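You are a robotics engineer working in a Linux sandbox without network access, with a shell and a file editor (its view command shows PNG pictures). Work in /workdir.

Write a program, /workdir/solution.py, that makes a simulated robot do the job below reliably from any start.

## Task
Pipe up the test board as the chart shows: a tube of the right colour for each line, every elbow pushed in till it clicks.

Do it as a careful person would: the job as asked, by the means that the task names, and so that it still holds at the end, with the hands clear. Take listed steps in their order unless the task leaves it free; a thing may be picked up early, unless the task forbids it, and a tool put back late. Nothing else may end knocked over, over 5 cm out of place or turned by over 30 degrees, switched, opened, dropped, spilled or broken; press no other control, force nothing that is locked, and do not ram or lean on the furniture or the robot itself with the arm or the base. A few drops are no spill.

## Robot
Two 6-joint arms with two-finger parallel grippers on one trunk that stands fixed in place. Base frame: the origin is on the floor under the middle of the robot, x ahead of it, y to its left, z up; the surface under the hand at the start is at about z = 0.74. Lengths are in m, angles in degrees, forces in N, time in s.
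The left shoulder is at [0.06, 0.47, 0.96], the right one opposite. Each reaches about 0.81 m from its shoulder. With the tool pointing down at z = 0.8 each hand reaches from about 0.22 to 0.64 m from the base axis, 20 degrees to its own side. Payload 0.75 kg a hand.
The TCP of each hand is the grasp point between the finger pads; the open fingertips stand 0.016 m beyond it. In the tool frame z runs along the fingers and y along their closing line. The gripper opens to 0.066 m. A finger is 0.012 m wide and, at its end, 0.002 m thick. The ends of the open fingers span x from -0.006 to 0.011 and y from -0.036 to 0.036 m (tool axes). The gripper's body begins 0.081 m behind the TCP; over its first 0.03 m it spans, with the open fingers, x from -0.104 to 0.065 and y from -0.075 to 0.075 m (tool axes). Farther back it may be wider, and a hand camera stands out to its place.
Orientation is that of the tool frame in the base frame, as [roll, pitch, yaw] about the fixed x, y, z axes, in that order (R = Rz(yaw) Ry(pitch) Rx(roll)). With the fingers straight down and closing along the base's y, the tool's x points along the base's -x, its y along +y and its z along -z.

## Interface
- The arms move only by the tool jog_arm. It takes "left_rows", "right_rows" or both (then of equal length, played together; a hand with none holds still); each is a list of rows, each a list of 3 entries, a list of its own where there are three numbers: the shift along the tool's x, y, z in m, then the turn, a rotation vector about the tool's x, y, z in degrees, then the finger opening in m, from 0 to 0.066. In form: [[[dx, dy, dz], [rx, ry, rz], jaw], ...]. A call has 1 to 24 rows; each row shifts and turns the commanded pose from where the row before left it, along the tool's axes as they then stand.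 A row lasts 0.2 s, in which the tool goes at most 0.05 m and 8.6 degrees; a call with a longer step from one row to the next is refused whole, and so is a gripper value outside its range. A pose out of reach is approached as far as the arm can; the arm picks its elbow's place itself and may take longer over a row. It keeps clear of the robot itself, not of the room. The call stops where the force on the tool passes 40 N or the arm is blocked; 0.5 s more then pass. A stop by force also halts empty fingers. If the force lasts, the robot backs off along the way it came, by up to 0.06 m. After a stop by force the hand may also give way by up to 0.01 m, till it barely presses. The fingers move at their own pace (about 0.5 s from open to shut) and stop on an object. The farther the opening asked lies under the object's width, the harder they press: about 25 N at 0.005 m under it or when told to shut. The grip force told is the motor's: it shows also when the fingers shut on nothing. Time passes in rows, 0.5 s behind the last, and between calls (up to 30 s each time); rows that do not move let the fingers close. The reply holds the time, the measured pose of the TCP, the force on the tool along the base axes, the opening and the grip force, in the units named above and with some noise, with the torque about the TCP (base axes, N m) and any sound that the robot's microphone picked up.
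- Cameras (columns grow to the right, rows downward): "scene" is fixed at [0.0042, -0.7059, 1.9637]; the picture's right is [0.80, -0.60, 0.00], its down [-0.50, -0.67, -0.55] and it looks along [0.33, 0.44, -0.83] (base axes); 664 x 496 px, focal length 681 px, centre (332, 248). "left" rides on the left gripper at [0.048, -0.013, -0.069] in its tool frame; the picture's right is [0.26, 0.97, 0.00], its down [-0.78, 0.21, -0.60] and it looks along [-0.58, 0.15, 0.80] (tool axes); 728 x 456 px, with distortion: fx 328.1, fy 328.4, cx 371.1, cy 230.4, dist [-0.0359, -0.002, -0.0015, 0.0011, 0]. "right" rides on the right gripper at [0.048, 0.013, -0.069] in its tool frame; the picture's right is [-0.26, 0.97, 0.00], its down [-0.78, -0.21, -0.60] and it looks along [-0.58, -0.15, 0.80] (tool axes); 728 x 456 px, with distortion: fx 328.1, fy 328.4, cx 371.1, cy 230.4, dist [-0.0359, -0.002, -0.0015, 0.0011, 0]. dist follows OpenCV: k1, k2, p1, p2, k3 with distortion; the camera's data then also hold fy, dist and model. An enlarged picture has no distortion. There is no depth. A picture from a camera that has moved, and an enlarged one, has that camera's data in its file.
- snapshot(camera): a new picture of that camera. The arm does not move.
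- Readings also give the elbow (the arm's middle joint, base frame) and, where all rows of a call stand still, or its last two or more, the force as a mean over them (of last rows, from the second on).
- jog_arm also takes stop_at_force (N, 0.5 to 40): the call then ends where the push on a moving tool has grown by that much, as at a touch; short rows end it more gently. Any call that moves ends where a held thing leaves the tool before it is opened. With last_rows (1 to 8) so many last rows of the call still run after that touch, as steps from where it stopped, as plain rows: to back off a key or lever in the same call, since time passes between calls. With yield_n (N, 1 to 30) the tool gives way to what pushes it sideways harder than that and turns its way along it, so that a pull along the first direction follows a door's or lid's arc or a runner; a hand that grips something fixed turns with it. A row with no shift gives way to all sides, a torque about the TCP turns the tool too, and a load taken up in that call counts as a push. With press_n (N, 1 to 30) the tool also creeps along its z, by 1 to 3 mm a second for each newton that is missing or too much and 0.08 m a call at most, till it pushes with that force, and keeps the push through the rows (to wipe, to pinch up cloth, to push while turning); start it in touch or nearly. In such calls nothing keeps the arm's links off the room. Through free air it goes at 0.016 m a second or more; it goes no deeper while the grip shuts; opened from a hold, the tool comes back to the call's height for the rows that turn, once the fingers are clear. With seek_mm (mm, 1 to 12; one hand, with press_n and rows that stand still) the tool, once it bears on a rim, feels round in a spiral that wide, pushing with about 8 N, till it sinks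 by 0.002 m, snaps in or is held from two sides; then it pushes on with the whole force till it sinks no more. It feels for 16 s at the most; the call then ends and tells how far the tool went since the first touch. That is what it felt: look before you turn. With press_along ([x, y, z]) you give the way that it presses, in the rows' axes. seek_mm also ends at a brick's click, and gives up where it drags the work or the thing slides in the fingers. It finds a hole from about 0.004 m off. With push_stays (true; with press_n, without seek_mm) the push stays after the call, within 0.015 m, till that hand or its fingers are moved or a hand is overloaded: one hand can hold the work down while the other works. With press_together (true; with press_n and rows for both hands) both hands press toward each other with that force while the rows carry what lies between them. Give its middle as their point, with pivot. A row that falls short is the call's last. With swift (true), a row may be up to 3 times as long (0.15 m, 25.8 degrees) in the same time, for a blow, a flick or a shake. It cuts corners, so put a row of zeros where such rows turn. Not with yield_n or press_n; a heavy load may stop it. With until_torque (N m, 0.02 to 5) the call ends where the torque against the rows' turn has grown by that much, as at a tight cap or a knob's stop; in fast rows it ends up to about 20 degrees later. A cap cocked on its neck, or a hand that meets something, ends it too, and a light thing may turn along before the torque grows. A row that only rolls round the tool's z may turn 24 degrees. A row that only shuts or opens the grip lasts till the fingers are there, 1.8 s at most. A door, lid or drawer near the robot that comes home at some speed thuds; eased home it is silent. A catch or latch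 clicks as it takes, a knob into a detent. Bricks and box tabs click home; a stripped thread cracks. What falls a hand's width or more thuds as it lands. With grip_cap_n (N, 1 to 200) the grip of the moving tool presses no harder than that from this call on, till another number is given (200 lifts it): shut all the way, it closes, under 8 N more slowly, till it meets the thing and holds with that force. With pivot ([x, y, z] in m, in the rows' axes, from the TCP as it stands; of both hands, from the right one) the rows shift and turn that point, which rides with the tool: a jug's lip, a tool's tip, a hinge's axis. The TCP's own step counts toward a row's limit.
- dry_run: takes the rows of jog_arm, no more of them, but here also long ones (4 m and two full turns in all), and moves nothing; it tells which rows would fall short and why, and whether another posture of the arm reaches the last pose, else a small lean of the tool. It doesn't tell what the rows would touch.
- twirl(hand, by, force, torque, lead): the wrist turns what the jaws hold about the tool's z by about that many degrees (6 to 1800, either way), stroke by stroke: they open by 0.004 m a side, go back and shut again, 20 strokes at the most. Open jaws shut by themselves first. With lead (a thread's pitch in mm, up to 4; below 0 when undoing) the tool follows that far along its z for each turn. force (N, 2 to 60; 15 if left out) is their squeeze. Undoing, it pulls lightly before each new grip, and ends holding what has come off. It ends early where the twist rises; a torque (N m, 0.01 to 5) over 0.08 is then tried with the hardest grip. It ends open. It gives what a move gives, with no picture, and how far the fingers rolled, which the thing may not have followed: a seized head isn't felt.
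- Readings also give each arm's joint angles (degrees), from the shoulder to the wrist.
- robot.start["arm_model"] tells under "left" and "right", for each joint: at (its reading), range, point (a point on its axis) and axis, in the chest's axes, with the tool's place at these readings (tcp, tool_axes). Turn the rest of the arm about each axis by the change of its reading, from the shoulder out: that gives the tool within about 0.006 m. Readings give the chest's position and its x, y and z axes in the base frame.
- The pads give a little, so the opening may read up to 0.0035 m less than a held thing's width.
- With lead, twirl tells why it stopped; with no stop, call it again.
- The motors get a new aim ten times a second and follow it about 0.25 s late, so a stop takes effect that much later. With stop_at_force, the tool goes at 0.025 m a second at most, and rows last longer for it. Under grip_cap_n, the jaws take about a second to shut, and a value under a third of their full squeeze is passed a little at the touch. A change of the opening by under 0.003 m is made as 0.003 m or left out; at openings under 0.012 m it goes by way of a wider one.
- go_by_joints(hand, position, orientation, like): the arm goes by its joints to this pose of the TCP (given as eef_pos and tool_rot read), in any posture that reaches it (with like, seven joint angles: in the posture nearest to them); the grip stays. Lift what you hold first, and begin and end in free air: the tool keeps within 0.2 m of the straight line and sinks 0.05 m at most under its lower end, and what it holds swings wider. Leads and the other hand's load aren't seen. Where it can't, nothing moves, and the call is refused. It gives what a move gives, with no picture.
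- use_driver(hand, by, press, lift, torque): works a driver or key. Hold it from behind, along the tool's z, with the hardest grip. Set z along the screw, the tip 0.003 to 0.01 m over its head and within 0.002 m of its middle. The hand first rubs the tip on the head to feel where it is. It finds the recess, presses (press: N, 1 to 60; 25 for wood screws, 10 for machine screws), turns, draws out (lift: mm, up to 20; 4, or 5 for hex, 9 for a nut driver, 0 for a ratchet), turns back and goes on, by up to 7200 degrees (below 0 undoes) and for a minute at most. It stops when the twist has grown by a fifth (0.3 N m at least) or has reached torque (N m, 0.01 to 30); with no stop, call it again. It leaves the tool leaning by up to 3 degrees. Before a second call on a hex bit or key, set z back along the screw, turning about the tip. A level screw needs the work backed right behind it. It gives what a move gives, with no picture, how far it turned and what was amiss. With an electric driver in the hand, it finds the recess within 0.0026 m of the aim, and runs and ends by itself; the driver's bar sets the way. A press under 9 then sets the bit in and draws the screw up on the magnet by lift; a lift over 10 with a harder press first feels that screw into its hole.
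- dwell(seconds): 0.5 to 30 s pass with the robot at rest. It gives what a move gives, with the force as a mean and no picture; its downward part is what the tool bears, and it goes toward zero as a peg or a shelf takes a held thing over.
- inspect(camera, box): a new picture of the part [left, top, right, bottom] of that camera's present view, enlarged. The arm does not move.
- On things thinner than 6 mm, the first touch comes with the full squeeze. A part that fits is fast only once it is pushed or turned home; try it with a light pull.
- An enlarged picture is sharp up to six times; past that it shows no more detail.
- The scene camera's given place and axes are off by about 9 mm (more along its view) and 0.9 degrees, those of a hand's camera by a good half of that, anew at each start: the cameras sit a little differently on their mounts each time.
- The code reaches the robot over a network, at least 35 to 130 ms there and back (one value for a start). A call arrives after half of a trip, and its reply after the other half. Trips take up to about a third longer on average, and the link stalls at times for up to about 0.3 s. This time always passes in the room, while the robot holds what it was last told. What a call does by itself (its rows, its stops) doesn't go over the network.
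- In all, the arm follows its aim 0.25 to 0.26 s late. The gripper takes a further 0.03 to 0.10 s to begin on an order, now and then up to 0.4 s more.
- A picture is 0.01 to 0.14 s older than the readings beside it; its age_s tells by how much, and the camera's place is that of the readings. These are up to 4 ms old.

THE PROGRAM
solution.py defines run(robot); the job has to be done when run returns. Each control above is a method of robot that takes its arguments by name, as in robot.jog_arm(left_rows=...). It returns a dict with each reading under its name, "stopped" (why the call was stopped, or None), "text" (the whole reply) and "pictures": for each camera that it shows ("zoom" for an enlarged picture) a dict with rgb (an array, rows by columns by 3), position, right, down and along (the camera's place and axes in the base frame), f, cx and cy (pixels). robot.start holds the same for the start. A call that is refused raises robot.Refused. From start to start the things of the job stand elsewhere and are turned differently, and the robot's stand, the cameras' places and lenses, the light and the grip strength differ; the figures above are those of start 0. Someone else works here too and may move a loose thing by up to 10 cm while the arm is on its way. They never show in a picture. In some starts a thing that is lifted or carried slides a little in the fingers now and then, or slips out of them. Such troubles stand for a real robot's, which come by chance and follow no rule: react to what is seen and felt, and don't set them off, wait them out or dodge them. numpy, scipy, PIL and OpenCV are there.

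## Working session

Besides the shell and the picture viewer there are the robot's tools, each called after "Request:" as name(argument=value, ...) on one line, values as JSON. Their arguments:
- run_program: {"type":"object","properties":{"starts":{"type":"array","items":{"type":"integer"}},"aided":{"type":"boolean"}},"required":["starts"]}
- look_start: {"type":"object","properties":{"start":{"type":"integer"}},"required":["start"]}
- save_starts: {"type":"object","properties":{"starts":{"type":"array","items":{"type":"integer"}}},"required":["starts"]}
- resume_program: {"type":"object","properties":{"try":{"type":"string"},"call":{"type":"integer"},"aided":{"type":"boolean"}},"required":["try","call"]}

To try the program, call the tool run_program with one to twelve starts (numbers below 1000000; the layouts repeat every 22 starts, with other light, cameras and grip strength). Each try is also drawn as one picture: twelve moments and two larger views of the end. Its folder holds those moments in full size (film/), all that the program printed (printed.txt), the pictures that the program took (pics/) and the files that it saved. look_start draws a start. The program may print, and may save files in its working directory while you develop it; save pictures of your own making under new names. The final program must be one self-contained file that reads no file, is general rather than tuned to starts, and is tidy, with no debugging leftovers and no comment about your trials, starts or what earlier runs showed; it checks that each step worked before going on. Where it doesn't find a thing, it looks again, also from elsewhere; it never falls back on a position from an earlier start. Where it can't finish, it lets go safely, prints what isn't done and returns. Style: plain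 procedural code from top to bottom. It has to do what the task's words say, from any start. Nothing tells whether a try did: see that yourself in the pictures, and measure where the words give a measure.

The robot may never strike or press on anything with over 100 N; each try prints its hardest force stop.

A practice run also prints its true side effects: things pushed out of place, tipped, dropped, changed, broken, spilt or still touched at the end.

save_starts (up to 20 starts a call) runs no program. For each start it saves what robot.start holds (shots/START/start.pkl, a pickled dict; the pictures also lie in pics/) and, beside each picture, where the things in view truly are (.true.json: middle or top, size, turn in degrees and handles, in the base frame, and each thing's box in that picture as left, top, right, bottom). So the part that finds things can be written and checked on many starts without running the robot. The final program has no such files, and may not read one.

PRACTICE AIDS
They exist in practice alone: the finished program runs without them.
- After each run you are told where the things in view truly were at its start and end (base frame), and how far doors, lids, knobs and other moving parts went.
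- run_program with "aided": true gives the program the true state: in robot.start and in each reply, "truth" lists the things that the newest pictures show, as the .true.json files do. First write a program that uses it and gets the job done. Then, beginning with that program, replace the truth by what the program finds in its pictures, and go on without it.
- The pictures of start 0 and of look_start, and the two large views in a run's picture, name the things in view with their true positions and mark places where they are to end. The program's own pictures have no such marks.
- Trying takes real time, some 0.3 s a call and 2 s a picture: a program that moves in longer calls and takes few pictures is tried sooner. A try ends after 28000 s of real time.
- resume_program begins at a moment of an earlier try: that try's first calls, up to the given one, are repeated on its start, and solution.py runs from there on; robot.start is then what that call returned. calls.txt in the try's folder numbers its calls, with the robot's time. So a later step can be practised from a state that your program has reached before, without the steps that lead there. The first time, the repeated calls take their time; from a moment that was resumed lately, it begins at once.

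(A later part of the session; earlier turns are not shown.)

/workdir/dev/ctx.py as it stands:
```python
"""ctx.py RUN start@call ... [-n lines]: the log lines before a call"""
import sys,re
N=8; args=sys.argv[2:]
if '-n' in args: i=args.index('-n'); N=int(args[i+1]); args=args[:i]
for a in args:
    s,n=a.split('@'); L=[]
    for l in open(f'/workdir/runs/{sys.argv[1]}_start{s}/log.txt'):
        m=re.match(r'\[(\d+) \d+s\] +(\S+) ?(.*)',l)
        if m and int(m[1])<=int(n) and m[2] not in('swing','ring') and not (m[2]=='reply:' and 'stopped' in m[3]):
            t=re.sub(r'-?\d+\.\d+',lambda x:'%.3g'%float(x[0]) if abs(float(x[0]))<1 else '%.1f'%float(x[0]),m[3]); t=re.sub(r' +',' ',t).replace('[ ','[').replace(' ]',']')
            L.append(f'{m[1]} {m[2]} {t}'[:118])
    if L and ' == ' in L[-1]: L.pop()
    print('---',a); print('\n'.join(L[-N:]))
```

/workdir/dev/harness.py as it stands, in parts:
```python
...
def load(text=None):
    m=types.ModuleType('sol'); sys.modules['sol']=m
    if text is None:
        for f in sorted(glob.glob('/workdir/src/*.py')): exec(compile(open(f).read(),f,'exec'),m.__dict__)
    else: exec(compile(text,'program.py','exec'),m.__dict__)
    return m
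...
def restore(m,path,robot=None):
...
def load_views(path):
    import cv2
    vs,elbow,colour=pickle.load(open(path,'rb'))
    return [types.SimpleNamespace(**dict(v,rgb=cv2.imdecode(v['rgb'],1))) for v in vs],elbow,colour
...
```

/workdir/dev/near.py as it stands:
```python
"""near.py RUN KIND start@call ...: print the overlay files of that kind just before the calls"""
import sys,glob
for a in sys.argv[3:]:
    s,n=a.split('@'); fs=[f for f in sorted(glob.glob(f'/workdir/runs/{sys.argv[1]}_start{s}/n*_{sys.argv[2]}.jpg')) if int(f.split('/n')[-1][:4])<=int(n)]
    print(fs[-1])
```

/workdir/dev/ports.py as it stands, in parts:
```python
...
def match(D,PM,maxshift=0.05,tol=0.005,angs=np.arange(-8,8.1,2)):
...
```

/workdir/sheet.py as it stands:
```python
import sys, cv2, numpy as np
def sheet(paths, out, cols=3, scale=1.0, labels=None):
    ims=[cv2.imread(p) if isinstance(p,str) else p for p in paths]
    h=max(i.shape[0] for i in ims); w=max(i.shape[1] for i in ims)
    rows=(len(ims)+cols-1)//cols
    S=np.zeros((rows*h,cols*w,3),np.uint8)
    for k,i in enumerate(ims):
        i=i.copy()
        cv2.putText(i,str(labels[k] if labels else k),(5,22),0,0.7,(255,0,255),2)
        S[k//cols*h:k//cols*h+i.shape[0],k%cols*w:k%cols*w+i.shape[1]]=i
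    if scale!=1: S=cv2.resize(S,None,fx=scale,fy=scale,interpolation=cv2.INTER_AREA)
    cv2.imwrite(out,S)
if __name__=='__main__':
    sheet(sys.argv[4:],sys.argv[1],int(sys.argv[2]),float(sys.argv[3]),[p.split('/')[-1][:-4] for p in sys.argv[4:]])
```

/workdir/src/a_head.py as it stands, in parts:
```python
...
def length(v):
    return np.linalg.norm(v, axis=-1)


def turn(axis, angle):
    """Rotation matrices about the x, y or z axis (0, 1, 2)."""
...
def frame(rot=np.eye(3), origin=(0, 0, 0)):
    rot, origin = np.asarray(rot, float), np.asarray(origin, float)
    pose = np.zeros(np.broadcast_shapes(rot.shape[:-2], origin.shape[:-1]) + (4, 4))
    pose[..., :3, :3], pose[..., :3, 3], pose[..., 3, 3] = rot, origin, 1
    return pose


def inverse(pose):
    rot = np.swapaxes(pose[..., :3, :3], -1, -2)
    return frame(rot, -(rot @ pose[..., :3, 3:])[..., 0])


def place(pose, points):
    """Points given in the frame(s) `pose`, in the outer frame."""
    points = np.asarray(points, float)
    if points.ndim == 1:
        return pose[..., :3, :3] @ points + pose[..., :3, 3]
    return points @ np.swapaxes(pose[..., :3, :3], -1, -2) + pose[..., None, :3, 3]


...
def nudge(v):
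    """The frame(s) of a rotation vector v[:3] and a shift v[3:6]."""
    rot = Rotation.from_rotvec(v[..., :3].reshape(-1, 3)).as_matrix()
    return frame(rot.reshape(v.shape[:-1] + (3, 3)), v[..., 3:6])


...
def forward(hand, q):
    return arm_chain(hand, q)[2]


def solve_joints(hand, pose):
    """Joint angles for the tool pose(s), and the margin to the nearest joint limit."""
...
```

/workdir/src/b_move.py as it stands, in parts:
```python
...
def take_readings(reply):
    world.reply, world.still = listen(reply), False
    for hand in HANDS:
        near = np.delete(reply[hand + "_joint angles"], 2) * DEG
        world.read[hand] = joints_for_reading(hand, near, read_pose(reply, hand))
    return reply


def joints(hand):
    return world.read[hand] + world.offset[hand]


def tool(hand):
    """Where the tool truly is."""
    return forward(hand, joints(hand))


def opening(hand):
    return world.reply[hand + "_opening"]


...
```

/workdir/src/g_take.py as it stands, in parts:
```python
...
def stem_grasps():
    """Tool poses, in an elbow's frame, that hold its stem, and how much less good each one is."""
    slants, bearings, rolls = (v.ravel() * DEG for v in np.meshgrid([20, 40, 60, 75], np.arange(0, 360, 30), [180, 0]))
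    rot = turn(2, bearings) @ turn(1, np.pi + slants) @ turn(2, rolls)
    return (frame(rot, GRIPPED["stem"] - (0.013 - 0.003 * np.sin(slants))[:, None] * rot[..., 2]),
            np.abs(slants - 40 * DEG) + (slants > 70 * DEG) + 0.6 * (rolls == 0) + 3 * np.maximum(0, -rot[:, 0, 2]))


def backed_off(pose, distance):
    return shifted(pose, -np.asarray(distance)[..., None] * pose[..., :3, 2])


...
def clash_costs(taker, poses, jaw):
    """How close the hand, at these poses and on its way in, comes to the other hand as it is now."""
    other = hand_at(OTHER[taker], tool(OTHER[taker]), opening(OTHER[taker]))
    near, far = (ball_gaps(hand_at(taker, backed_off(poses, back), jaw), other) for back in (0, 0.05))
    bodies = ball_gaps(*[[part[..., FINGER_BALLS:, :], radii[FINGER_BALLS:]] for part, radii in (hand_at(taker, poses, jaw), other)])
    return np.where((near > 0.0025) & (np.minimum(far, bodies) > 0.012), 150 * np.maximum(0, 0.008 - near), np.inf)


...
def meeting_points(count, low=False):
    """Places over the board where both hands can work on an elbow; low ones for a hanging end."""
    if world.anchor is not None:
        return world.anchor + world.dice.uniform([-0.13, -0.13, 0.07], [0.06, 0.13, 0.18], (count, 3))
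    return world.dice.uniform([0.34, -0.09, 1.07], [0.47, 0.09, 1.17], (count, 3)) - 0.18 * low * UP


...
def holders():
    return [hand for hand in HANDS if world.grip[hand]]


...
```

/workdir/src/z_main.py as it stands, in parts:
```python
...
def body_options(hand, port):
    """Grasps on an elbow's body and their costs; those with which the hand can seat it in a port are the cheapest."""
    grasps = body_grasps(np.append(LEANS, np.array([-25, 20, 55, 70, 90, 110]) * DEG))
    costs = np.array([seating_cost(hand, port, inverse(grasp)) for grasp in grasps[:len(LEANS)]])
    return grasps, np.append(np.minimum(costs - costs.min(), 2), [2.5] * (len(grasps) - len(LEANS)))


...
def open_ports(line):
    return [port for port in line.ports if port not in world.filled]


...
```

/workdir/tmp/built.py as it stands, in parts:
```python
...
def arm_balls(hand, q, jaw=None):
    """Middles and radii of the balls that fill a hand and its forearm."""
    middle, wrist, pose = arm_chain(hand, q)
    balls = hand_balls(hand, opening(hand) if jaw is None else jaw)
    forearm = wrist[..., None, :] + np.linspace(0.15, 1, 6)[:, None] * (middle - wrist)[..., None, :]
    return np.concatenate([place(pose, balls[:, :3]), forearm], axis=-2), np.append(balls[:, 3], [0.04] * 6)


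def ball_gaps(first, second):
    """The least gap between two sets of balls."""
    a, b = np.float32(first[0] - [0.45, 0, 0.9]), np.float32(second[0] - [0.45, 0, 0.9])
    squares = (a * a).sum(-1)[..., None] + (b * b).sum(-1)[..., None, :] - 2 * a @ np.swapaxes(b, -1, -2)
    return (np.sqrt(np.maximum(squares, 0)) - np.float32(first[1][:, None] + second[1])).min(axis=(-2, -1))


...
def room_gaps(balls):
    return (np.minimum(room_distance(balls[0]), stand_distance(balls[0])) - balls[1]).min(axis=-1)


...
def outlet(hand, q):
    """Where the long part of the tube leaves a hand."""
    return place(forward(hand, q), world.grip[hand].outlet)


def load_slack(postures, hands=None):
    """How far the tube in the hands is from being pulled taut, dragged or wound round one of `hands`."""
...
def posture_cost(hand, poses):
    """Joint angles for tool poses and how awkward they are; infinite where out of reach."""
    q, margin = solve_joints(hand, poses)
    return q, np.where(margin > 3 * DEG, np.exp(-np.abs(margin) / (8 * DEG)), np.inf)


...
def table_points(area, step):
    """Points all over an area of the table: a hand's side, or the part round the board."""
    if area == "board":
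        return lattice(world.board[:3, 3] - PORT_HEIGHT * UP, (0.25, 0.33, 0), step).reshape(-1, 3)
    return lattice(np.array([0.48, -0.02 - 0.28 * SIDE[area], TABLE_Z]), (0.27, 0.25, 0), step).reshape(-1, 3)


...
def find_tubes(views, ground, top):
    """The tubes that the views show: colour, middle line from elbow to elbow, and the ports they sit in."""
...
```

View /workdir/tmp/a.png

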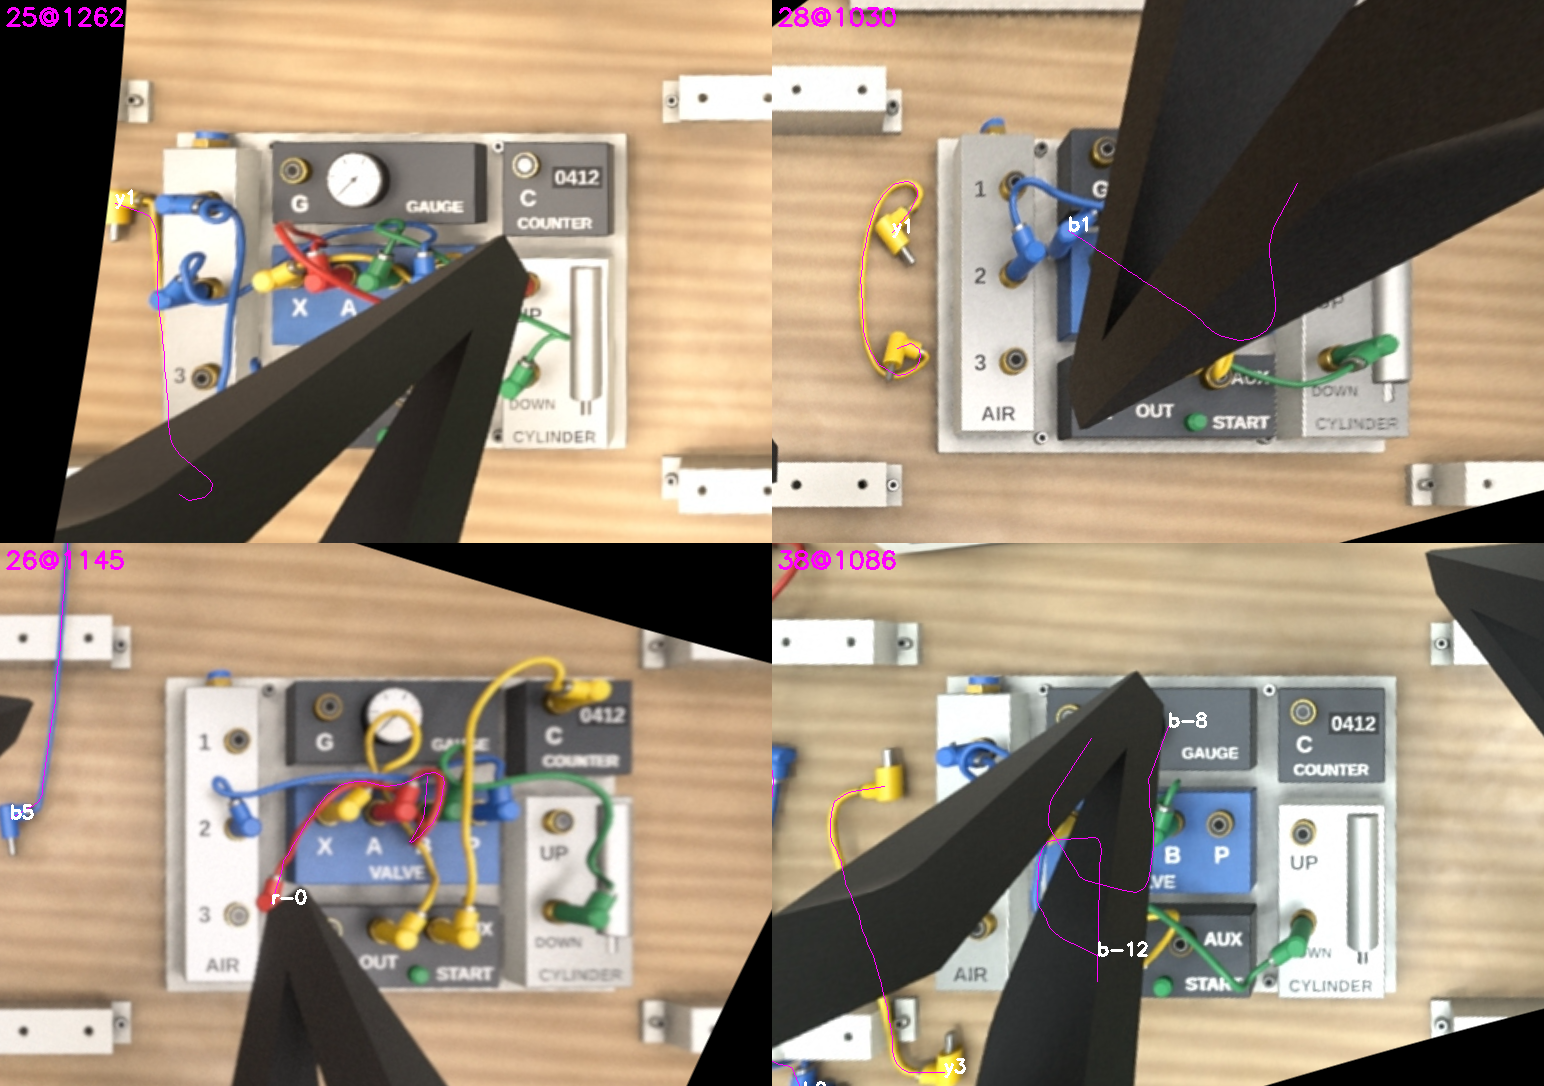

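```bash
cd /workdir; python3 dev/ctx.py 037 39@243 -n 14; python3 dev/ctx.py 037 39@330 -n 10;  python3 dev/ctx.py 037 114@935 -n 12; python3 dev/ctx.py 037 40@1435 -n 22; sed -n 1,30p src/e_elbow.py; grep -n "SEATED\|def seat_of\|def mouth" -A1 src/d_board.py | head -20
```

```text
--- 39@243
223 brushed [-0.145 1.3 -1.6]
224 above [0. 0. 0.] [0.174 0.47 1.5]
225 press [0.174 0.47 0.] [-0. -0. -3.] tip [-0.765 1.6 -1.1] [-2.6, 4.5, 7.4]
226 press [0.434 -0.901 -1.1] [0.651 -1.4 -4.5] tip [0.064 -0.0483 -4.4] [-7.4, 13.3, 6.3]
227 press [0.064 -0.0483 -4.4] [-0. -0. -8.] tip [-0.208 -0.0799 -7.3] [5.7, -8.0, 8.0]
228 press [-0.208 -0.0799 -7.3] [-0. -0. -12.] tip [-0.0674 -0.0708 -10.1] [-3.2, 6.3, 15.1]
229 reply: {'heard': 'snap'}
229 press [-0.0674 -0.0708 -10.1] [-0. -0. -14.] tip [-0.365 0.0899 -13.9] [-3.7, 6.4, 15.4]
230 press [-0.365 0.0899 -13.9] [0. 0. 0.] tip [-0.267 0.176 -13.6] [-0.2, 1.6, -1.2]
232 == step {'left': None, 'right': 'stem'} anchor 1
237 refit 0.302 shift [2.0 3.9 7.6] turn [-6.9 -2.5 12.7]
237 arranged 1828 0 0.626 taker z [0.873 -0.372 -0.314] holder z [-0.263 0.95 -0.168]
242 refit 0.154 shift [-0.81 6.2 2.3] turn [-8.9 -5.9 4.3]
242 SETBACK the elbow is not in the fingers as it should be
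--- 39@330
304 tubes board red:2 yellow:2 yellow:1* green:1 blue:3 blue:1 blue:-1 blue:-7
304 next right namespace(colour='yellow', put_down=1, ports=['OUT', 'X'], inserter='left') 0.804 0
310 offset -0.0005 0.0016
312 down [-0.0005 -0.0002 0.0011] False 0.804
314 == step {'left': None, 'right': 'tube'} anchor 1
322 spot [0.0337 0.0099 0.013] 0.836
324 spot [0.044 -0.016 0.0052] 1.8
327 spot [0.041 -0.021 0.001] 2.7
328 hanging 0 0.818 [0.453 0.032 0.923] stem [0.909 -0.0241 0.415] arm [-0.283 0.696 0.66]
328 SETBACK no way to take the elbow was found
--- 114@935
882 tubes board red:3 yellow:3** yellow:-1** green:-1 blue:4* blue:-2
882 next left namespace(colour='blue', put_down=1, ports=['2', 'P'], inserter='right') 2.4 0
888 offset 0 0.0016
890 down [0.0004 -0.0024 -0.0005] False 2.4
892 == step {'left': 'tube', 'right': None} anchor 5
920 spot [0.0314 -0.0088 -0.0535] 0.86
923 spot [0.002 0.046 -0.082] 1.4
927 spot [0.0013 0.0467 -0.0827] 2.2
928 hanging 0 0.621 [0.396 0.117 0.776] stem [-0.722 -0.262 -0.64] arm [-0.263 -0.752 0.604]
930 spot [0.0013 0.0467 -0.0827] 2.9
931 hanging 0 0.673 [0.396 0.118 0.776] stem [-0.726 -0.25 -0.64] arm [-0.28 -0.743 0.608]
931 SETBACK no way to take the elbow was found
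--- 40@1435
1371 spot [-0.0036 -0.0335 -0.0556] 0.851
1374 spot [0.046 -0.016 -0.072] 1.4
1377 spot [0.016 -0.026 -0.066] 1.8
1378 hanging 0 0.727 [0.486 0.093 1.1] stem [0.599 -0.646 -0.474] arm [0.583 -0.0548 0.811]
1378 arranged 627 1 1.9 taker z [0.97 -0.0868 -0.227] holder z [-0.004 -0.867 -0.499]
1386 spot [-0.002 -0.013 -0.0315] 0.963
1388 spot [0.0152 -0.0096 -0.068] 1.8
1391 spot [0.0152 -0.0096 -0.068] 2.8
1392 hanging 0 0.851 [0.444 -0.0228 1.1] stem [0.807 -0.209 -0.553] arm [0.591 0.308 0.746]
1392 arranged 469 7 4.1 taker z [0.783 0.55 0.289] holder z [-0.0613 -0.981 -0.183]
1404 spot [-0.011 -0.0197 -0.0597] 0.835
1406 spot [0.0171 -0.0034 -0.076] 1.8
1410 spot [-0.014 -0.0124 -0.0724] 1.8
1414 spot [-0.0067 -0.0167 -0.0707] 2.2
1415 hanging 0 0.702 [0.456 0.0538 1.1] stem [0.746 -0.175 -0.643] arm [0.662 0.301 0.686]
1415 arranged 1950 7 5.0 taker z [0.665 0.352 0.658] holder z [-0.231 -0.972 0.0523]
1423 spot [0.0008 -0.0199 -0.0727] 0.82
1425 spot [-0.016 -0.03 -0.064] 1.8
1428 spot [-0.0057 -0.0223 -0.0703] 1.8
1429 hanging 0 0.791 [0.42 0.0942 1.1] stem [0.68 -0.415 -0.604] arm [0.683 0.0593 0.728]
1429 arranged 145 2 3.6 taker z [0.987 -0.0361 -0.159] holder z [-0.0203 -0.978 -0.206]
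1431 SETBACK the elbow does not hang as needed


# ---------------------------------------------------------------- seeing elbows

# A pixel's tint is its greenness and its yellowness. For each colour, the straight borders in that
# plane: weights of the two and an offset, scaled to give about 1 on the pure colour.
COLOURS = {"red": [(-4.6, 0, -0.15)], "yellow": [(5.2, 2.3, -0.62), (-7, 7, -0.3)],
           "green": [(3.4, 0, -0.33), (5, -5, 0.5)], "blue": [(0, -2.6, 0)]}
# An elbow's frame has z along the stem and x along the arm. Its parts: axis, from, to, radius.
PLASTIC = [(2, -0.0057, 0.0166, 0.0065), (2, -0.007, 0.017, 0.0053), (0, 0, 0.0165, 0.0055)]
STEEL = [(2, 0.017, 0.0292, 0.003), (2, 0.029, 0.030, 0.0024), (0, 0.0165, 0.019, 0.0048)]
COLOURED = [(2, -0.0063, 0.0165, 0.0062), (0, 0, 0.0163, 0.0053), (0, 0.019, 0.026, 0.002)]
STEM_TIP = np.array([0, 0, 0.030])
BULK = np.array([0.0032, 0, 0.004])  # the middle of its plastic
SEATED = 0.0134  # how far the stem goes into a port


def seat_of(port):
    """Where the origin of an elbow is that sits in a port."""
    return mouth(port) + (STEM_TIP[2] - SEATED) * UP


def softened(view):
    return cv2.GaussianBlur(view.rgb.astype(np.float32), (0, 0), 0.7)


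def colour_strength(view, colour):
    red, green, blue = cv2.split(softened(view))
    bright = np.maximum(np.maximum(np.maximum(red, green), blue) + 20, 50 if colour == "green" else 80)
    greenness, yellowness = (green - 0.59 * red - 0.41 * blue) / bright, (0.5 * (red + green) - blue) / bright
14:def mouth(port):
15-    return place(world.board, PORTS[port])
```

```bash
cd /workdir; cat > tmp/t.py <<'E'
import sys; from harness import *
m=load(); W=m.world
def recs(d):
    f=open(d+'/rec.pkl','rb')
    while True:
        try: yield pickle.load(f)
        except EOFError: return
for s,n in ((29,262),(38,967),(114,763)):
    d=f'/workdir/runs/037_start{s}'
    cp=[c for c in sorted(glob.glob(d+'/cp*.pkl')) if int(c[-8:-4])<=n-2][-1]; restore(m,cp)
    print(s,cp[-10:],{h:g and g.kind for h,g in W.grip.items()})
    for r in recs(d):
        if n-4<=r['n']<=n:
            m.take_readings(r['r']); ends=[m.outlet(h,m.joints(h)) for h in m.holders()]+([W.anchor] if W.anchor is not None else [])
            print(r['n'],{k:len(v) for k,v in r['kw'].items()},'span',m.length(ends[0]-ends[-1]).round(4),'gap',m.ball_gaps(*[m.arm_balls(h,m.joints(h)) for h in m.HANDS]).round(4),'room',[m.room_gaps(m.arm_balls(h,m.joints(h))).round(3) for h in m.HANDS],r['r']['left_ft_force'],r['r']['right_ft_force'],m.opening('left'),m.opening('right'),(r['r']['stopped'] or '')[:200])
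E
dev/py tmp/t.py
```

```text
29 cp0259.pkl {'left': 'body', 'right': 'stem'}
258 {'right_rows': 3} span 0.0871 gap 0.1095 room [np.float64(0.141), np.float64(0.076)] [-4.3, 4.3, -1.5] [-5.9, -6.5, 4.9] 0.0116 0.028 
259 {'right_rows': 2} span 0.0863 gap 0.1191 room [np.float64(0.141), np.float64(0.076)] [-4.7, 3.8, -1.3] [-2.7, -2.5, 5.1] 0.0116 0.0046 
260 {'left_rows': 10, 'right_rows': 10} span 0.0944 gap 0.1323 room [np.float64(0.165), np.float64(0.077)] [-8.5, 6.3, -4.4] [4.3, 3.4, -0.7] 0.0116 0.0043 stopped in row 8 (left hand): the force on the tool passed its limit at 40 N (the readings are from after the stop); the commanded pose is now the measured one
38 cp0964.pkl {'left': 'body', 'right': 'stem'}
963 {'right_rows': 3} span 0.1103 gap 0.0594 room [np.float64(0.167), np.float64(0.144)] [-1.5, 1.3, -0.2] [-9.6, -6.4, 2.4] 0.0115 0.0276 
964 {'right_rows': 2} span 0.1093 gap 0.0582 room [np.float64(0.167), np.float64(0.145)] [-0.8, 0.7, -0.2] [-6.4, -3.1, 2.5] 0.0115 0.0055 
965 {'left_rows': 9, 'right_rows': 9} span 0.1174 gap 0.1244 room [np.float64(0.155), np.float64(0.129)] [0.0, 2.5, -0.1] [0.6, 0.3, -1.6] 0.0115 0.0057 stopped in row 9 (left hand): the force on the tool passed its limit at 40 N (the readings are from after the stop); the commanded pose is now the measured one
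114 cp0756.pkl {'left': 'stem', 'right': None}
761 {'left_rows': 24, 'right_rows': 24} span 0.0 gap 0.0 room [np.float64(0.12), np.float64(0.112)] [-1.5, 6.7, -0.5] [-5.1, -14.1, -3.9] 0.0046 0.0302 stopped in row 10 (left hand): the force on the tool passed its limit at 40 N (the readings are from after the stop) (hand on the other arm); the commanded pose is now the measured one
```

```bash
cd /workdir; python3 dev/ctx.py 037 39@262 -n 12; python3 sheet.py tmp/a.png 2 0.55 $(python3 dev/near.py 037 refit 39@216 39@237 39@242 39@247 39@252 39@258); grep -h "refit" runs/037_*/log.txt | awk '{print int($4*10)}' | sort -n | uniq -c; sed -n 30,170p src/e_elbow.py
```

```text
--- 39@262
246 == step {'left': None, 'right': 'stem'} anchor 1
250 refit 0.166 shift [-2.2 5.2 6.9] turn [0.611 15.3 4.6]
250 SETBACK the elbow is not in the fingers as it should be
250 == step {'left': None, 'right': 'stem'} anchor 1
254 refit 0.322 shift [-1.8 4.4 5.6] turn [0.066 10.6 6.5]
254 SETBACK no way to take the elbow was found
254 == step {'left': None, 'right': 'stem'} anchor 1
258 refit 0.259 shift [-1.7 4.6 6.3] turn [15.9 14.1 15.4]
258 SETBACK the elbow is not in the fingers as it should be
258 == step {'left': None, 'right': 'stem'} anchor 1
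262 refit 0.416 shift [-1.9 7.0 3.9] turn [28.7 10.0 28.9]
262 arranged 4489 1 1.9 taker z [0.651 -0.206 -0.731] holder z [-0.451 0.86 -0.239]
      1 0
      3 1
      1 2
     16 3
     33 4
     35 5
     75 6
    126 7
    330 8
    299 9
      3 10
    greenness, yellowness = (green - 0.59 * red - 0.41 * blue) / bright, (0.5 * (red + green) - blue) / bright
    return np.min([a * greenness + b * yellowness + c for a, b, c in COLOURS[colour]], axis=0)


def stands_out(strength, least):
    """Where a colour is strong, up to the middle of its blurred edges."""
    low, high = cv2.erode(strength, np.ones((7, 7))), cv2.dilate(strength, np.ones((7, 7)))
    return (low > 0.7 * least) & (high > least) | (strength > np.clip((low + high) / 2, least, 0.7))


def has_colour(view, colour):
    """Where a picture has a colour, with the gleams and shades between such parts."""
    strength, size = colour_strength(view, colour), 2 * int(view.focal[0] / 90) + 1
    mask = stands_out(strength, 0.46)
    return mask | (cv2.morphologyEx(np.uint8(mask), cv2.MORPH_CLOSE, np.ones((size, size))) > 0) & (strength > 0.2)


def depth_in(mask):
    """For each pixel, how far it lies inside a mask; negative outside."""
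    mask = cv2.morphologyEx(mask.astype(np.uint8), cv2.MORPH_CLOSE, np.ones((3, 3)))
    return cv2.distanceTransform(mask, cv2.DIST_L2, 5) - cv2.distanceTransform(1 - mask, cv2.DIST_L2, 5)


def sample(image, pixels):
    spots = np.float32(pixels).reshape(-1, 2)
    rows = len(spots) // 1000 + 1
    spots = np.resize(spots, (rows, 1000, 2))
    values = cv2.remap(image, spots, None, cv2.INTER_LINEAR, borderMode=cv2.BORDER_REPLICATE)
    return values.reshape(rows * 1000, -1)[:pixels.size // 2].reshape(pixels.shape[:-1] + image.shape[2:])


def pixel_size(view, points):
    return place(inverse(view.pose), points)[..., 2] / view.focal[0]


def ray_gaps(view, elbows, directions, parts):
    """By how much each ray of a view misses the parts of the elbow(s); negative if it hits."""
    eye = np.float32(place(inverse(elbows), view.pose[:3, 3]))[..., None]
    ray = np.float32(np.swapaxes(elbows[..., :3, :3], -1, -2)) @ np.float32(directions.T)
    gaps = []
    for axis, low, high, radius in parts:
        (o, p, q), (a, b, c) = ([v[..., (axis + k) % 3, :] for k in range(3)] for v in (eye, ray))
        across = np.sqrt(b * b + c * c) + 1e-6
        side = np.abs(p * c - q * b) / across
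        end = (np.abs(o - a * (p * b + q * c) / across ** 2 - (low + high) / 2) - (high - low) / 2) * across
        squash = np.abs(a) + 0.02
        cap = np.maximum(end, 0) / squash
        rim = np.sqrt(cap * cap + side * side) + 1e-9
        gaps.append(np.maximum((rim - radius) * rim / np.sqrt((cap / squash) ** 2 + side * side + 1e-18),
                               np.minimum(end - squash * radius, 0) - np.maximum(rim - radius, 0)))
    return np.min(gaps, axis=0)


def match_elbow(views, colour, guesses, expected=None, stiffness=(8, 1e5)):
    """Of many guesses at an elbow's pose, the one that grows into the best match with the pictures."""
    middle = place(guesses, BULK).mean(axis=0)
    disc = np.mgrid[-0.024:0.024:0.0018, -0.024:0.024:0.0018].reshape(2, -1).T
    disc = disc[length(disc) < 0.024]
    patches = []
    for view in views:
        scale = pixel_size(view, middle)
        pixels = project(view, middle) + disc / scale
        pixels = pixels[in_picture(view, pixels)]
        eye, directions = view.pose[:3, 3], rays(view, pixels)
        gaps = -scale * sample(depth_in(has_colour(view, colour)), pixels)
        weight = np.where(sample(softened(view), pixels).max(axis=-1) > 64, 1, 0.3 * (expected is None))
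        weight[is_hidden(eye, eye + length(middle - eye) * directions, view.fingers)] = 0
        patches.append((view, directions, gaps, np.where(gaps < 0, 1, weight)))

    for blur, keep in zip([0.003] * 4 + [0.002] * 2 + [0.0012] * 3, (96, 48, 24, 16, 12, 8, 6, 4, 1)):
        origin = guesses if expected is None else expected

        def errors(x):
            poses = origin[..., None, :, :] @ nudge(x)
            return np.concatenate([
                weight * (np.tanh(ray_gaps(view, poses, directions, COLOURED) / blur) - np.tanh(gaps / blur))
                for view, directions, gaps, weight in patches], axis=-1)
        x, cost = improve(nudge_between(origin, guesses), errors, 1.0, np.repeat(stiffness, 3))
        guesses = (origin @ nudge(x))[np.argsort(cost)[:keep]]
    return guesses[0]


def skin(parts):
    """Points all over the parts' round faces."""
    angle = np.arange(0, 360, 10) * DEG
    return np.concatenate([np.roll(np.column_stack([np.full(36, at), radius * np.cos(angle), radius * np.sin(angle)]), axis, axis=1)
                           for axis, low, high, radius in parts for at in np.linspace(low, high, int((high - low) / 0.001) + 1)])


def find_edges(view, elbow, colour, reach):
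    """Rays through the picture's edges near the outline of an elbow, and the share of it that shows."""
    points = np.vstack([skin(PLASTIC), skin(STEEL)])
    pixels = project(view, place(elbow, points))
    gap, right, down = (ray_gaps(view, elbow, rays(view, pixels + step), PLASTIC + STEEL) for step in ((0, 0), (1, 0), (0, 1)))
    outer = (gap > -0.00004) & in_picture(view, pixels, 2)
    rim = place(elbow, points[outer])
    outer[outer] = ~is_hidden(view.pose[:3, 3], rim, view.fingers) & (room_distance(rim) > 0.003)
    plastic = (np.arange(len(points)) < len(skin(PLASTIC)))[outer]
    normals = unit(np.column_stack([right - gap, down - gap])[outer]) / pixel_size(view, elbow[:3, 3])
    offsets = np.linspace(-reach, reach, 25)

    def profile(image, shift):
        return sample(image, pixels[outer][:, None] + (offsets + shift)[:, None] * normals[:, None])

    image, mask = cv2.GaussianBlur(view.rgb.astype(np.float32), (0, 0), 0.8), np.float32(has_colour(view, colour))
    contrast = length(profile(image, 0.0002) - profile(image, -0.0002))
    inside = np.maximum(profile(mask, -0.001), profile(mask, -0.002))
    contrast *= np.where(plastic[:, None], inside * (1 - profile(mask, 0.0005)), 1 - inside)
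    best = (contrast * np.exp(-0.5 * (offsets / reach) ** 2)).argmax(axis=1)
    found = (contrast.max(axis=1) > 12) & (best > 0) & (best < 24)
    return rays(view, (pixels[outer] + offsets[best, None] * normals)[found]), found.mean() if len(found) else 0


def sharpen_elbow(views, colour, elbow, expected=None):
    """An elbow's pose fitted to the edges in the pictures, and the share of its outline that fits.

    Each view may show it a little shifted, so that errors in the cameras' places do not turn it."""
    origin = elbow if expected is None else expected
    x = np.append(nudge_between(origin, elbow), np.zeros(3 * len(views)))
    stiffness = np.repeat([1e-5, 0.05] + [3] * len(views), 3)

    def as_seen(x):
        return [shifted(origin @ nudge(x), shift) for shift in np.split(x[..., 6:], len(views), axis=-1)]

    def errors(x):
        return np.concatenate([ray_gaps(view, poses, directions, PLASTIC + STEEL)
                               for view, poses, (directions, _) in zip(views, as_seen(x), edges)], axis=-1)

    for reach in (0.003, 0.002, 0.0015, 0.001, 0.0007):
        edges = [find_edges(view, pose, colour, reach) for view, pose in zip(views, as_seen(x))]
        for _ in range(3):
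            x = improve(x, errors, reach / 4, stiffness)[0]
    return origin @ nudge(x), np.mean([share for _, share in edges]) * np.mean(np.abs(errors(x)) < 0.0004)


def any_way_round(middle):
    """Guesses at the pose of an elbow of which only the place is known."""
    rot = Rotation.random(200, random_state=0).as_matrix()
    return frame(rot, middle - rot @ BULK)
```

View /workdir/tmp/a.png

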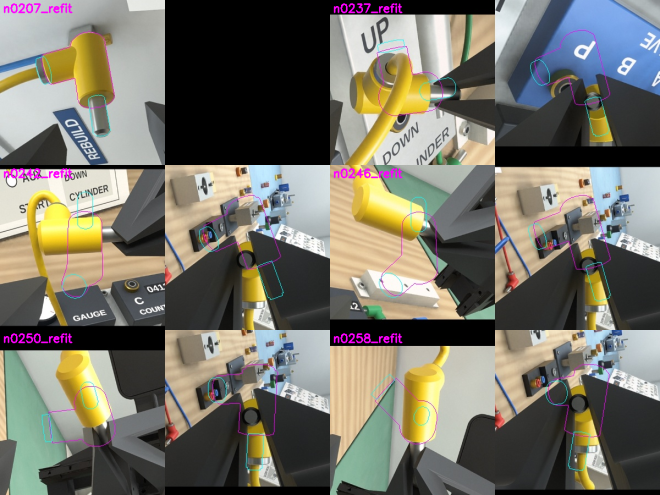

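```bash
cd /workdir; cat > dev/state.py <<'E'
"""the program's state at a call of a try: the last checkpoint, with the readings of the last move"""
from harness import *
def recs(d):
    f=open(d+'/rec.pkl','rb')
    while True:
        try: yield pickle.load(f)
        except EOFError: return
def at(m,run,s,n):
    d=f'/workdir/runs/{run}_start{s}'
    restore(m,[c for c in sorted(glob.glob(d+'/cp*.pkl')) if int(c[-8:-4])<n][-1])
    r=[r for r in recs(d) if r['n']<=n][-1]; m.take_readings(r['r']); m.world.command=r['cmd']; m.note=lambda *a,**k:None
    return d
def last(d,kind,n): return load_views([f for f in sorted(glob.glob(f'{d}/v*_{kind}.pkl')) if int(f.split('/v')[-1][:4])<=n][-1])
E
grep -h -B1 "no way to take" runs/037_start{39,114,26,40}/log.txt | grep -v SETBACK | grep -v '^--' | cut -c1-110
cat > tmp/t.py <<'E'
from state import *
m=load(); W=m.world; L=m.length
for s,n in ((39,328),(39,544),(39,688),(114,931),(114,1168),(114,1266),(26,894),(40,426)):
    d=at(m,'037',s,n); _,elbow,_=last(d,'hanging',n); holder=m.holders()[0]; taker=m.OTHER[holder]; g=W.grip[holder]
    kind='body' if taker==W.line.inserter else 'stem'; port=m.open_ports(W.line)[0]
    grasps,costs=m.body_options(taker,port) if kind=='body' else m.stem_grasps(); jaw=m.WIDTH[kind]+0.022
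    clash=m.clash_costs(taker,elbow@grasps,jaw); now=m.tool(holder)
    print(s,n,holder,g.kind,'->',kind,'spent',round(g.spent,3),'elbow in tool',(m.inverse(now)@elbow)[:3,3].round(3),'clashfree',np.isfinite(clash).sum(),'of',len(clash),'anchor',W.anchor)
    if W.anchor is None: continue
    N=2000; swivel,lean=m.turn(2,W.dice.uniform(-np.pi,np.pi,N)),W.dice.normal(0,[0.4,0.4,0],(N,3)); spots=m.meeting_points(N)
    turned=swivel@m.Rotation.from_rotvec(lean).as_matrix(); shown=m.frame(turned@now[:3,:3],spots-turned@(elbow[:3,3]-now[:3,3])); elbows=m.frame(turned@elbow[:3,:3],spots)
    q,c=m.posture_cost(holder,shown); ok=np.isfinite(c); sl=m.load_slack({holder:q[ok]},[holder])>0
    rg=m.room_gaps(m.arm_balls(holder,q[ok][sl]))>0.0025
    poses=elbows[ok][sl][rg][:,None]@grasps; r=np.isfinite(m.posture_cost(taker,poses)[1]+m.posture_cost(taker,m.backed_off(poses,0.05))[1])
    print('   reach',ok.sum(),'slack',sl.sum(),'room',rg.sum(),'pairs',r.sum(),'clashfree pairs',(r&np.isfinite(clash)).sum(),'outlet-anchor',L(m.outlet(holder,m.joints(holder))-W.anchor).round(3))
E
dev/py tmp/t.py
```

```text
[254 470s] refit 0.3224 shift [-1.8233  4.4375  5.6165] turn [ 0.066  10.5861  6.538 ]
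[328 616s] hanging 0 0.8178 [0.4526 0.032  0.9235] stem [ 0.9094 -0.0241  0.4153] arm [-0.2831  0.6956  0.6603
[350 654s] hanging 0 0.7408 [ 0.4397 -0.0015  0.9402] stem [ 0.3322 -0.559   0.7597] arm [-0.7669  0.3088  0.5
[372 682s] hanging 0 0.6364 [ 0.4282 -0.07    0.908 ] stem [ 0.0815 -0.686   0.723 ] arm [-0.9912  0.02    0.1
[391 707s] hanging 0 0.8614 [ 0.4057 -0.0008  0.9477] stem [-0.0173 -0.7094  0.7046] arm [-0.457   0.6324  0.6
[408 730s] hanging 0 0.6809 [0.452  0.0463 0.9322] stem [ 0.7439 -0.4192  0.5205] arm [-0.2677  0.5267  0.8068
[421 747s] hanging 0 0.7748 [ 0.4784 -0.0175  0.9425] stem [ 0.0104 -0.51    0.8601] arm [-0.558   0.7108  0.4
[544 1022s] hanging 0 0.809 [0.436  0.0352 0.9075] stem [ 0.8752 -0.3935  0.2814] arm [-0.2609  0.1059  0.9595
[560 1048s] hanging 0 0.7781 [0.4359 0.0306 0.8933] stem [ 0.8455 -0.2693  0.461 ] arm [-0.2444  0.5725  0.782
[598 1109s] hanging 0 0.8287 [0.4279 0.0708 0.8846] stem [ 0.3715 -0.6766  0.6358] arm [-0.3569  0.5281  0.770
[612 1131s] hanging 0 0.9082 [0.4373 0.03   0.8929] stem [ 0.9922 -0.0902  0.0864] arm [-0.0033  0.6728  0.739
[625 1145s] hanging 0 0.7449 [0.4405 0.065  0.9061] stem [ 0.8412 -0.1802  0.5098] arm [-0.2002  0.7721  0.603
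[688 1280s] hanging 0 0.6835 [0.4756 0.047  0.899 ] stem [ 0.8485  0.5286 -0.0243] arm [-0.2542  0.4474  0.857
[931 1724s] hanging 0 0.6731 [0.3962 0.1178 0.776 ] stem [-0.7264 -0.2503 -0.6401] arm [-0.2797 -0.743   0.608
[989 1820s] hanging 0 0.7593 [0.3667 0.0392 0.8294] stem [-0.3394 -0.9336 -0.1149] arm [ 0.2551 -0.2089  0.944
[1011 1858s] hanging 0 0.7281 [0.4752 0.0355 0.7774] stem [-0.838  -0.4488 -0.3105] arm [-0.1493 -0.3587  0.92
[1046 1922s] hanging 0 0.6891 [0.5001 0.0543 0.7779] stem [-0.7462 -0.5535 -0.3699] arm [-0.2877 -0.2329  0.92
[1064 1952s] hanging 0 0.6986 [0.4822 0.0863 0.7899] stem [-0.6405 -0.1932 -0.7433] arm [-0.7399  0.4145  0.52
[1168 2174s] hanging 0 0.649 [0.4627 0.1089 0.8395] stem [-0.843  -0.0159 -0.5377] arm [-0.4624 -0.4895  0.739
[1266 2353s] hanging 0 0.7686 [0.4692 0.1248 0.8063] stem [-0.6358  0.0601 -0.7695] arm [-0.6255 -0.6242  0.46
[1312 2417s] hanging 0 0.6079 [0.4565 0.1401 0.8248] stem [-0.6006 -0.4356 -0.6705] arm [-0.6983 -0.1228  0.70
[1329 2444s] hanging 0 0.6911 [0.4736 0.1029 0.8353] stem [-0.8863  0.1512 -0.4377] arm [-0.4186 -0.6659  0.61
[894 1556s] hanging 0 0.713 [0.3403 0.0711 1.1237] stem [-0.8776 -0.1133  0.4657] arm [0.417  0.2985 0.8585]
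[921 1594s] hanging 0 0.8297 [ 0.3953 -0.0257  1.0904] stem [-0.4998  0.4007  0.7679] arm [ 0.6494 -0.4133  0.
[426 758s] hanging 0 0.7084 [0.3654 0.0317 1.1596] stem [ 0.8949 -0.1767  0.4098] arm [-0.4285 -0.0836  0.8997
39 328 right tube -> body spent 0.047 elbow in tool [ 0.004 -0.034  0.004] clashfree 0 of 9 anchor [0.4223 0.0333 0.7883]
   reach 690 slack 172 room 169 pairs 196 clashfree pairs 0 outlet-anchor 0.137
39 544 right tube -> body spent 0.052 elbow in tool [ 0.005 -0.024 -0.017] clashfree 0 of 9 anchor [0.4223 0.0333 0.7883]
   reach 595 slack 126 room 124 pairs 93 clashfree pairs 0 outlet-anchor 0.13
39 688 right tube -> body spent 0.057 elbow in tool [-0.008 -0.019  0.04 ] clashfree 8 of 9 anchor [0.4223 0.0333 0.7883]
   reach 714 slack 63 room 62 pairs 48 clashfree pairs 21 outlet-anchor 0.129
114 931 left tube -> body spent 0.087 elbow in tool [-0.035 -0.07   0.025] clashfree 7 of 9 anchor [0.4487 0.0734 0.7893]
   reach 908 slack 0 room 0 pairs 0 clashfree pairs 0 outlet-anchor 0.086
114 1168 left tube -> body spent 0.077 elbow in tool [-0.05  -0.     0.009] clashfree 0 of 9 anchor [0.4487 0.0734 0.7893]
   reach 788 slack 11 room 10 pairs 1 clashfree pairs 0 outlet-anchor 0.089
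114 1266 left tube -> body spent 0.077 elbow in tool [-0.043  0.031 -0.007] clashfree 0 of 9 anchor [0.4487 0.0734 0.7893]
   reach 908 slack 11 room 11 pairs 3 clashfree pairs 0 outlet-anchor 0.063
26 894 left tube -> body spent 0.062 elbow in tool [-0.027 -0.004 -0.007] clashfree 0 of 9 anchor None
40 426 left tube -> body spent 0.047 elbow in tool [-0.027  0.014 -0.014] clashfree 0 of 9 anchor None
```

```bash
cd /workdir; cat > tmp/t.py <<'E'
import re,glob,numpy as np
H=[];B=[]
for f in sorted(glob.glob('/workdir/runs/037_*/log.txt')):
    for l in open(f):
        m=re.match(r'\[(\d+) \d+s\] (hover|brushed) \[(.*)\]',l)
        if m: (H if m[2]=='hover' else B).append([float(x) for x in m[3].split()])
H,B=np.array(H),np.array(B); P=[0,2,10,25,50,75,90,98,100]
print(len(H),np.percentile(H[:,2],P).round(1)); print(np.percentile(B[:,2],P).round(1),np.percentile(np.hypot(B[:,0],B[:,1]),P).round(1))
from state import *
m=load(); W=m.world; L=m.length
d=at(m,'037',25,1262); vs,filled,_=last(d,'tubes',1262); tubes=m.find_tubes(vs,m.table_points('board',0.004),0.064)
t=[t for t in tubes if not t.ports][0]; print((m.place(m.inverse(W.board),t.line[::3])*1000).round(0).T+np.array([[0],[0],[33]]))
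d=at(m,'037',114,760); r=[r for r in recs(d) if r['n']==761][0]
poses={h:m.forward(h,W.command[h]) for h in m.HANDS}; G=[]
for k in range(24):
    for h in m.HANDS:
        row=r['kw'][h+'_rows'][k]; poses[h]=poses[h]@m.nudge(np.append(np.array(row[1])*m.DEG,row[0]))
    q={h:m.solve_joints(h,poses[h])[0] for h in m.HANDS}; q={h:q[h]+W.offset[h]-m.sag(h,q[h]) for h in q}
    G.append(m.ball_gaps(*[m.arm_balls(h,q[h]) for h in m.HANDS]))
    if k in(6,7,8,9,10): print(k,[(q[h]/m.DEG).round(0) for h in m.HANDS])
print((np.array(G)*1000).round(0)); m.take_readings(r['r']); print([(m.joints(h)/m.DEG).round(0) for h in m.HANDS])
a,b=[m.arm_balls(h,m.joints(h)) for h in m.HANDS]; g=L(a[0][:,None]-b[0])-a[1][:,None]-b[1]; i,j=np.unravel_index(g.argmin(),g.shape); print(i,j,len(a[1]),m.FINGER_BALLS,g.min())
E
dev/py tmp/t.py
```

```text
155 [ 0.6  1.3  2.7  3.2  3.6  4.3  4.9  6.4 11.6]
[-4.6 -3.  -1.6 -0.8  1.   4.2  5.   6.1  6.6] [ 0.1  0.2  0.6  0.9  1.3  1.9  3.3 10.6 11.3]
[[-195. -170. -169. -169. -168. -167. -166. -165. -163. -163. -161. -160. -156. -146. -135. -130. -147.]
 [  47.   33.   19.    4.  -11.  -26.  -41.  -56.  -71.  -86. -101. -116. -130. -141. -151. -159. -158.]
 [   9.    6.    5.    5.    6.    6.    5.    4.    5.    4.    5.    5.    4.    3.    2.   10.   11.]]
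6 [array([  70.,   18.,  100., -111.,   66.,    2.]), array([  75.,   21.,   57.,  -42.,   83., -150.])]
7 [array([  69.,   14.,  101., -107.,   63.,    4.]), array([  73.,   20.,   57.,  -38.,   79., -149.])]
8 [array([  67.,   12.,  101., -103.,   60.,    6.]), array([  70.,   19.,   57.,  -34.,   75., -149.])]
9 [array([ 66.,   9., 101., -99.,  57.,   8.]), array([  68.,   18.,   57.,  -30.,   72., -148.])]
10 [array([ 64.,   6., 100., -95.,  54.,  10.]), array([  66.,   17.,   58.,  -26.,   68., -148.])]
[ 39.  34.  14.  -4. -12. -13. -11.   0.  17.   9.   1.   0.  12.  26.  42.  42.  39.  42.  46.  52.  55.  58.  62.  61.]
[array([  72.,   20.,  100., -107.,   63.,    0.]), array([  75.,   20.,   57.,  -40.,   79., -148.])]
61 22 75 52 1.588445727001165e-05
```

```bash
cd /workdir; cat > tmp/t.py <<'E'
import re
from state import *
m=load(); W=m.world; L=m.length; D=m.DEG
rows=[]
for s in (23,24,25,26,28,29,37,38,39,40,114,115):
    d=at(m,'037',s,400); R={r['n']:r for r in recs(d)}
    for l in open(d+'/log.txt'):
        g=re.match(r'\[(\d+) \d+s\] brushed \[(.*)\]',l)
        if not g: continue
        n=int(g[1]); r=R[n]
        if n-1 not in R: continue
        h=[k[:-5] for k in r['kw'] if k.endswith('_rows')][0]; rr=r['kw'][h+'_rows']
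        pose=m.forward(h,r['cmd'][h]); Q=[r['cmd'][h]]
        for row in rr[::-1]:
            pose=pose@m.inverse(m.nudge(np.append(np.array(row[1])*D,row[0]))); Q.append(m.solve_joints(h,pose)[0])
        Q=np.array(Q[::-1]); m.take_readings(r['r']); lead=(r['cmd'][h]-W.read[h]-m.sag(h,m.joints(h)))/D
        dq=(Q[-1]-Q[max(0,len(Q)-4)])/D
        rows.append([s,float(g[2].split()[2]),len(rr),*dq[:3],*lead[:3],r['r'][h+'_ft_force'][2],h=='left'])
rows=np.array(rows)
for j in (1,2):
    print('joint',j+1)
    for lo,hi in ((-9,-1.5),(-1.5,-0.7),(-0.7,-0.2),(-0.2,0.2),(0.2,0.7),(0.7,1.5),(1.5,9)):
        k=(rows[:,3+j]>lo)&(rows[:,3+j]<=hi)
        if k.any(): print(f'  dq {lo}..{hi} n={k.sum()} lead',np.percentile(rows[k,6+j],[10,50,90]).round(2),'z',np.percentile(rows[k,1],[10,50,90]).round(1))
print(np.percentile(rows[:,2],[0,50,100]))
for s in (23,24,25,26,28,29,37,38,39,40):
  for h in (0,1):
    k=(rows[:,0]==s)&(rows[:,-1]==h); print(s,h,'up',np.sort(rows[k&(rows[:,4]>0.7),7]).round(2),'down',np.sort(rows[k&(rows[:,4]<-0.7),7]).round(2))
E
dev/py tmp/t.py
```

```text
joint 2
  dq -9..-1.5 n=20 lead [-1.28 -1.08 -0.82] z [-1.7 -0.9  1.3]
  dq -1.5..-0.7 n=30 lead [-1.13 -1.02 -0.62] z [-2.  -0.7  3.6]
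  dq -0.7..-0.2 n=18 lead [-1.16 -1.06 -0.91] z [-1.7 -0.8  0.1]
  dq -0.2..0.2 n=9 lead [-1.12 -0.99  0.64] z [-2.2 -0.3  3.5]
  dq 0.2..0.7 n=33 lead [0.28 0.68 0.88] z [1.1 3.7 5.6]
  dq 0.7..1.5 n=33 lead [0.3  0.68 0.88] z [0.  4.2 5.6]
  dq 1.5..9 n=10 lead [0.66 0.86 1.04] z [2.6 4.5 5.7]
joint 3
  dq -9..-1.5 n=29 lead [-0.84 -0.46 -0.22] z [3.4 4.6 5.9]
  dq -1.5..-0.7 n=25 lead [-0.93 -0.49 -0.23] z [-0.7  2.5  5.4]
  dq -0.7..-0.2 n=26 lead [-0.73 -0.33 -0.14] z [-0.7  3.4  4.7]
  dq -0.2..0.2 n=2 lead [0.35 0.46 0.57] z [-0.6 -0.5 -0.3]
  dq 0.2..0.7 n=14 lead [0.25 0.5  0.64] z [-1.6 -0.4  3.3]
  dq 0.7..1.5 n=18 lead [0.06 0.37 0.72] z [-2.5 -0.7  3.7]
  dq 1.5..9 n=39 lead [0.27 0.58 0.8 ] z [-1.8 -0.9  0.2]
[ 1.  2. 24.]
23 0 up [0.68 0.89] down [-1.39 -1.12 -1.01]
23 1 up [0.58 0.66 0.69 0.71] down [-1.22 -1.01 -0.56]
24 0 up [0.29 0.67 0.7  0.71 1.03] down [-1.21 -1.   -1.  ]
24 1 up [] down [-1.05]
25 0 up [0.35] down [-1.19 -1.  ]
25 1 up [0.77] down [-0.91]
26 0 up [0.46 0.63 0.85] down [-1.24 -0.69]
26 1 up [0.84] down [-0.39]
28 0 up [0.61] down [-1.14 -1.03 -0.91]
28 1 up [0.68] down [-1.16 -1.13  0.14]
29 0 up [0.8  0.83 0.86] down [-1.11 -1.04 -0.63]
29 1 up [0.78 0.92 0.95] down [-1.]
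37 0 up [0.9] down [-1.26 -1.11 -1.09 -1.04 -0.82]
37 1 up [0.11 0.68] down [-1.02]
38 0 up [0.8  0.89] down [-1.32]
38 1 up [0.82 0.96] down [-1.05 -1.04]
39 0 up [0.81] down [-0.64]
39 1 up [0.15 0.45 0.79] down [-1.28 -1.16 -1.04]
40 0 up [0.48 1.07] down [-1.   -0.99 -0.79]
40 1 up [0.35] down [-1.07]
```

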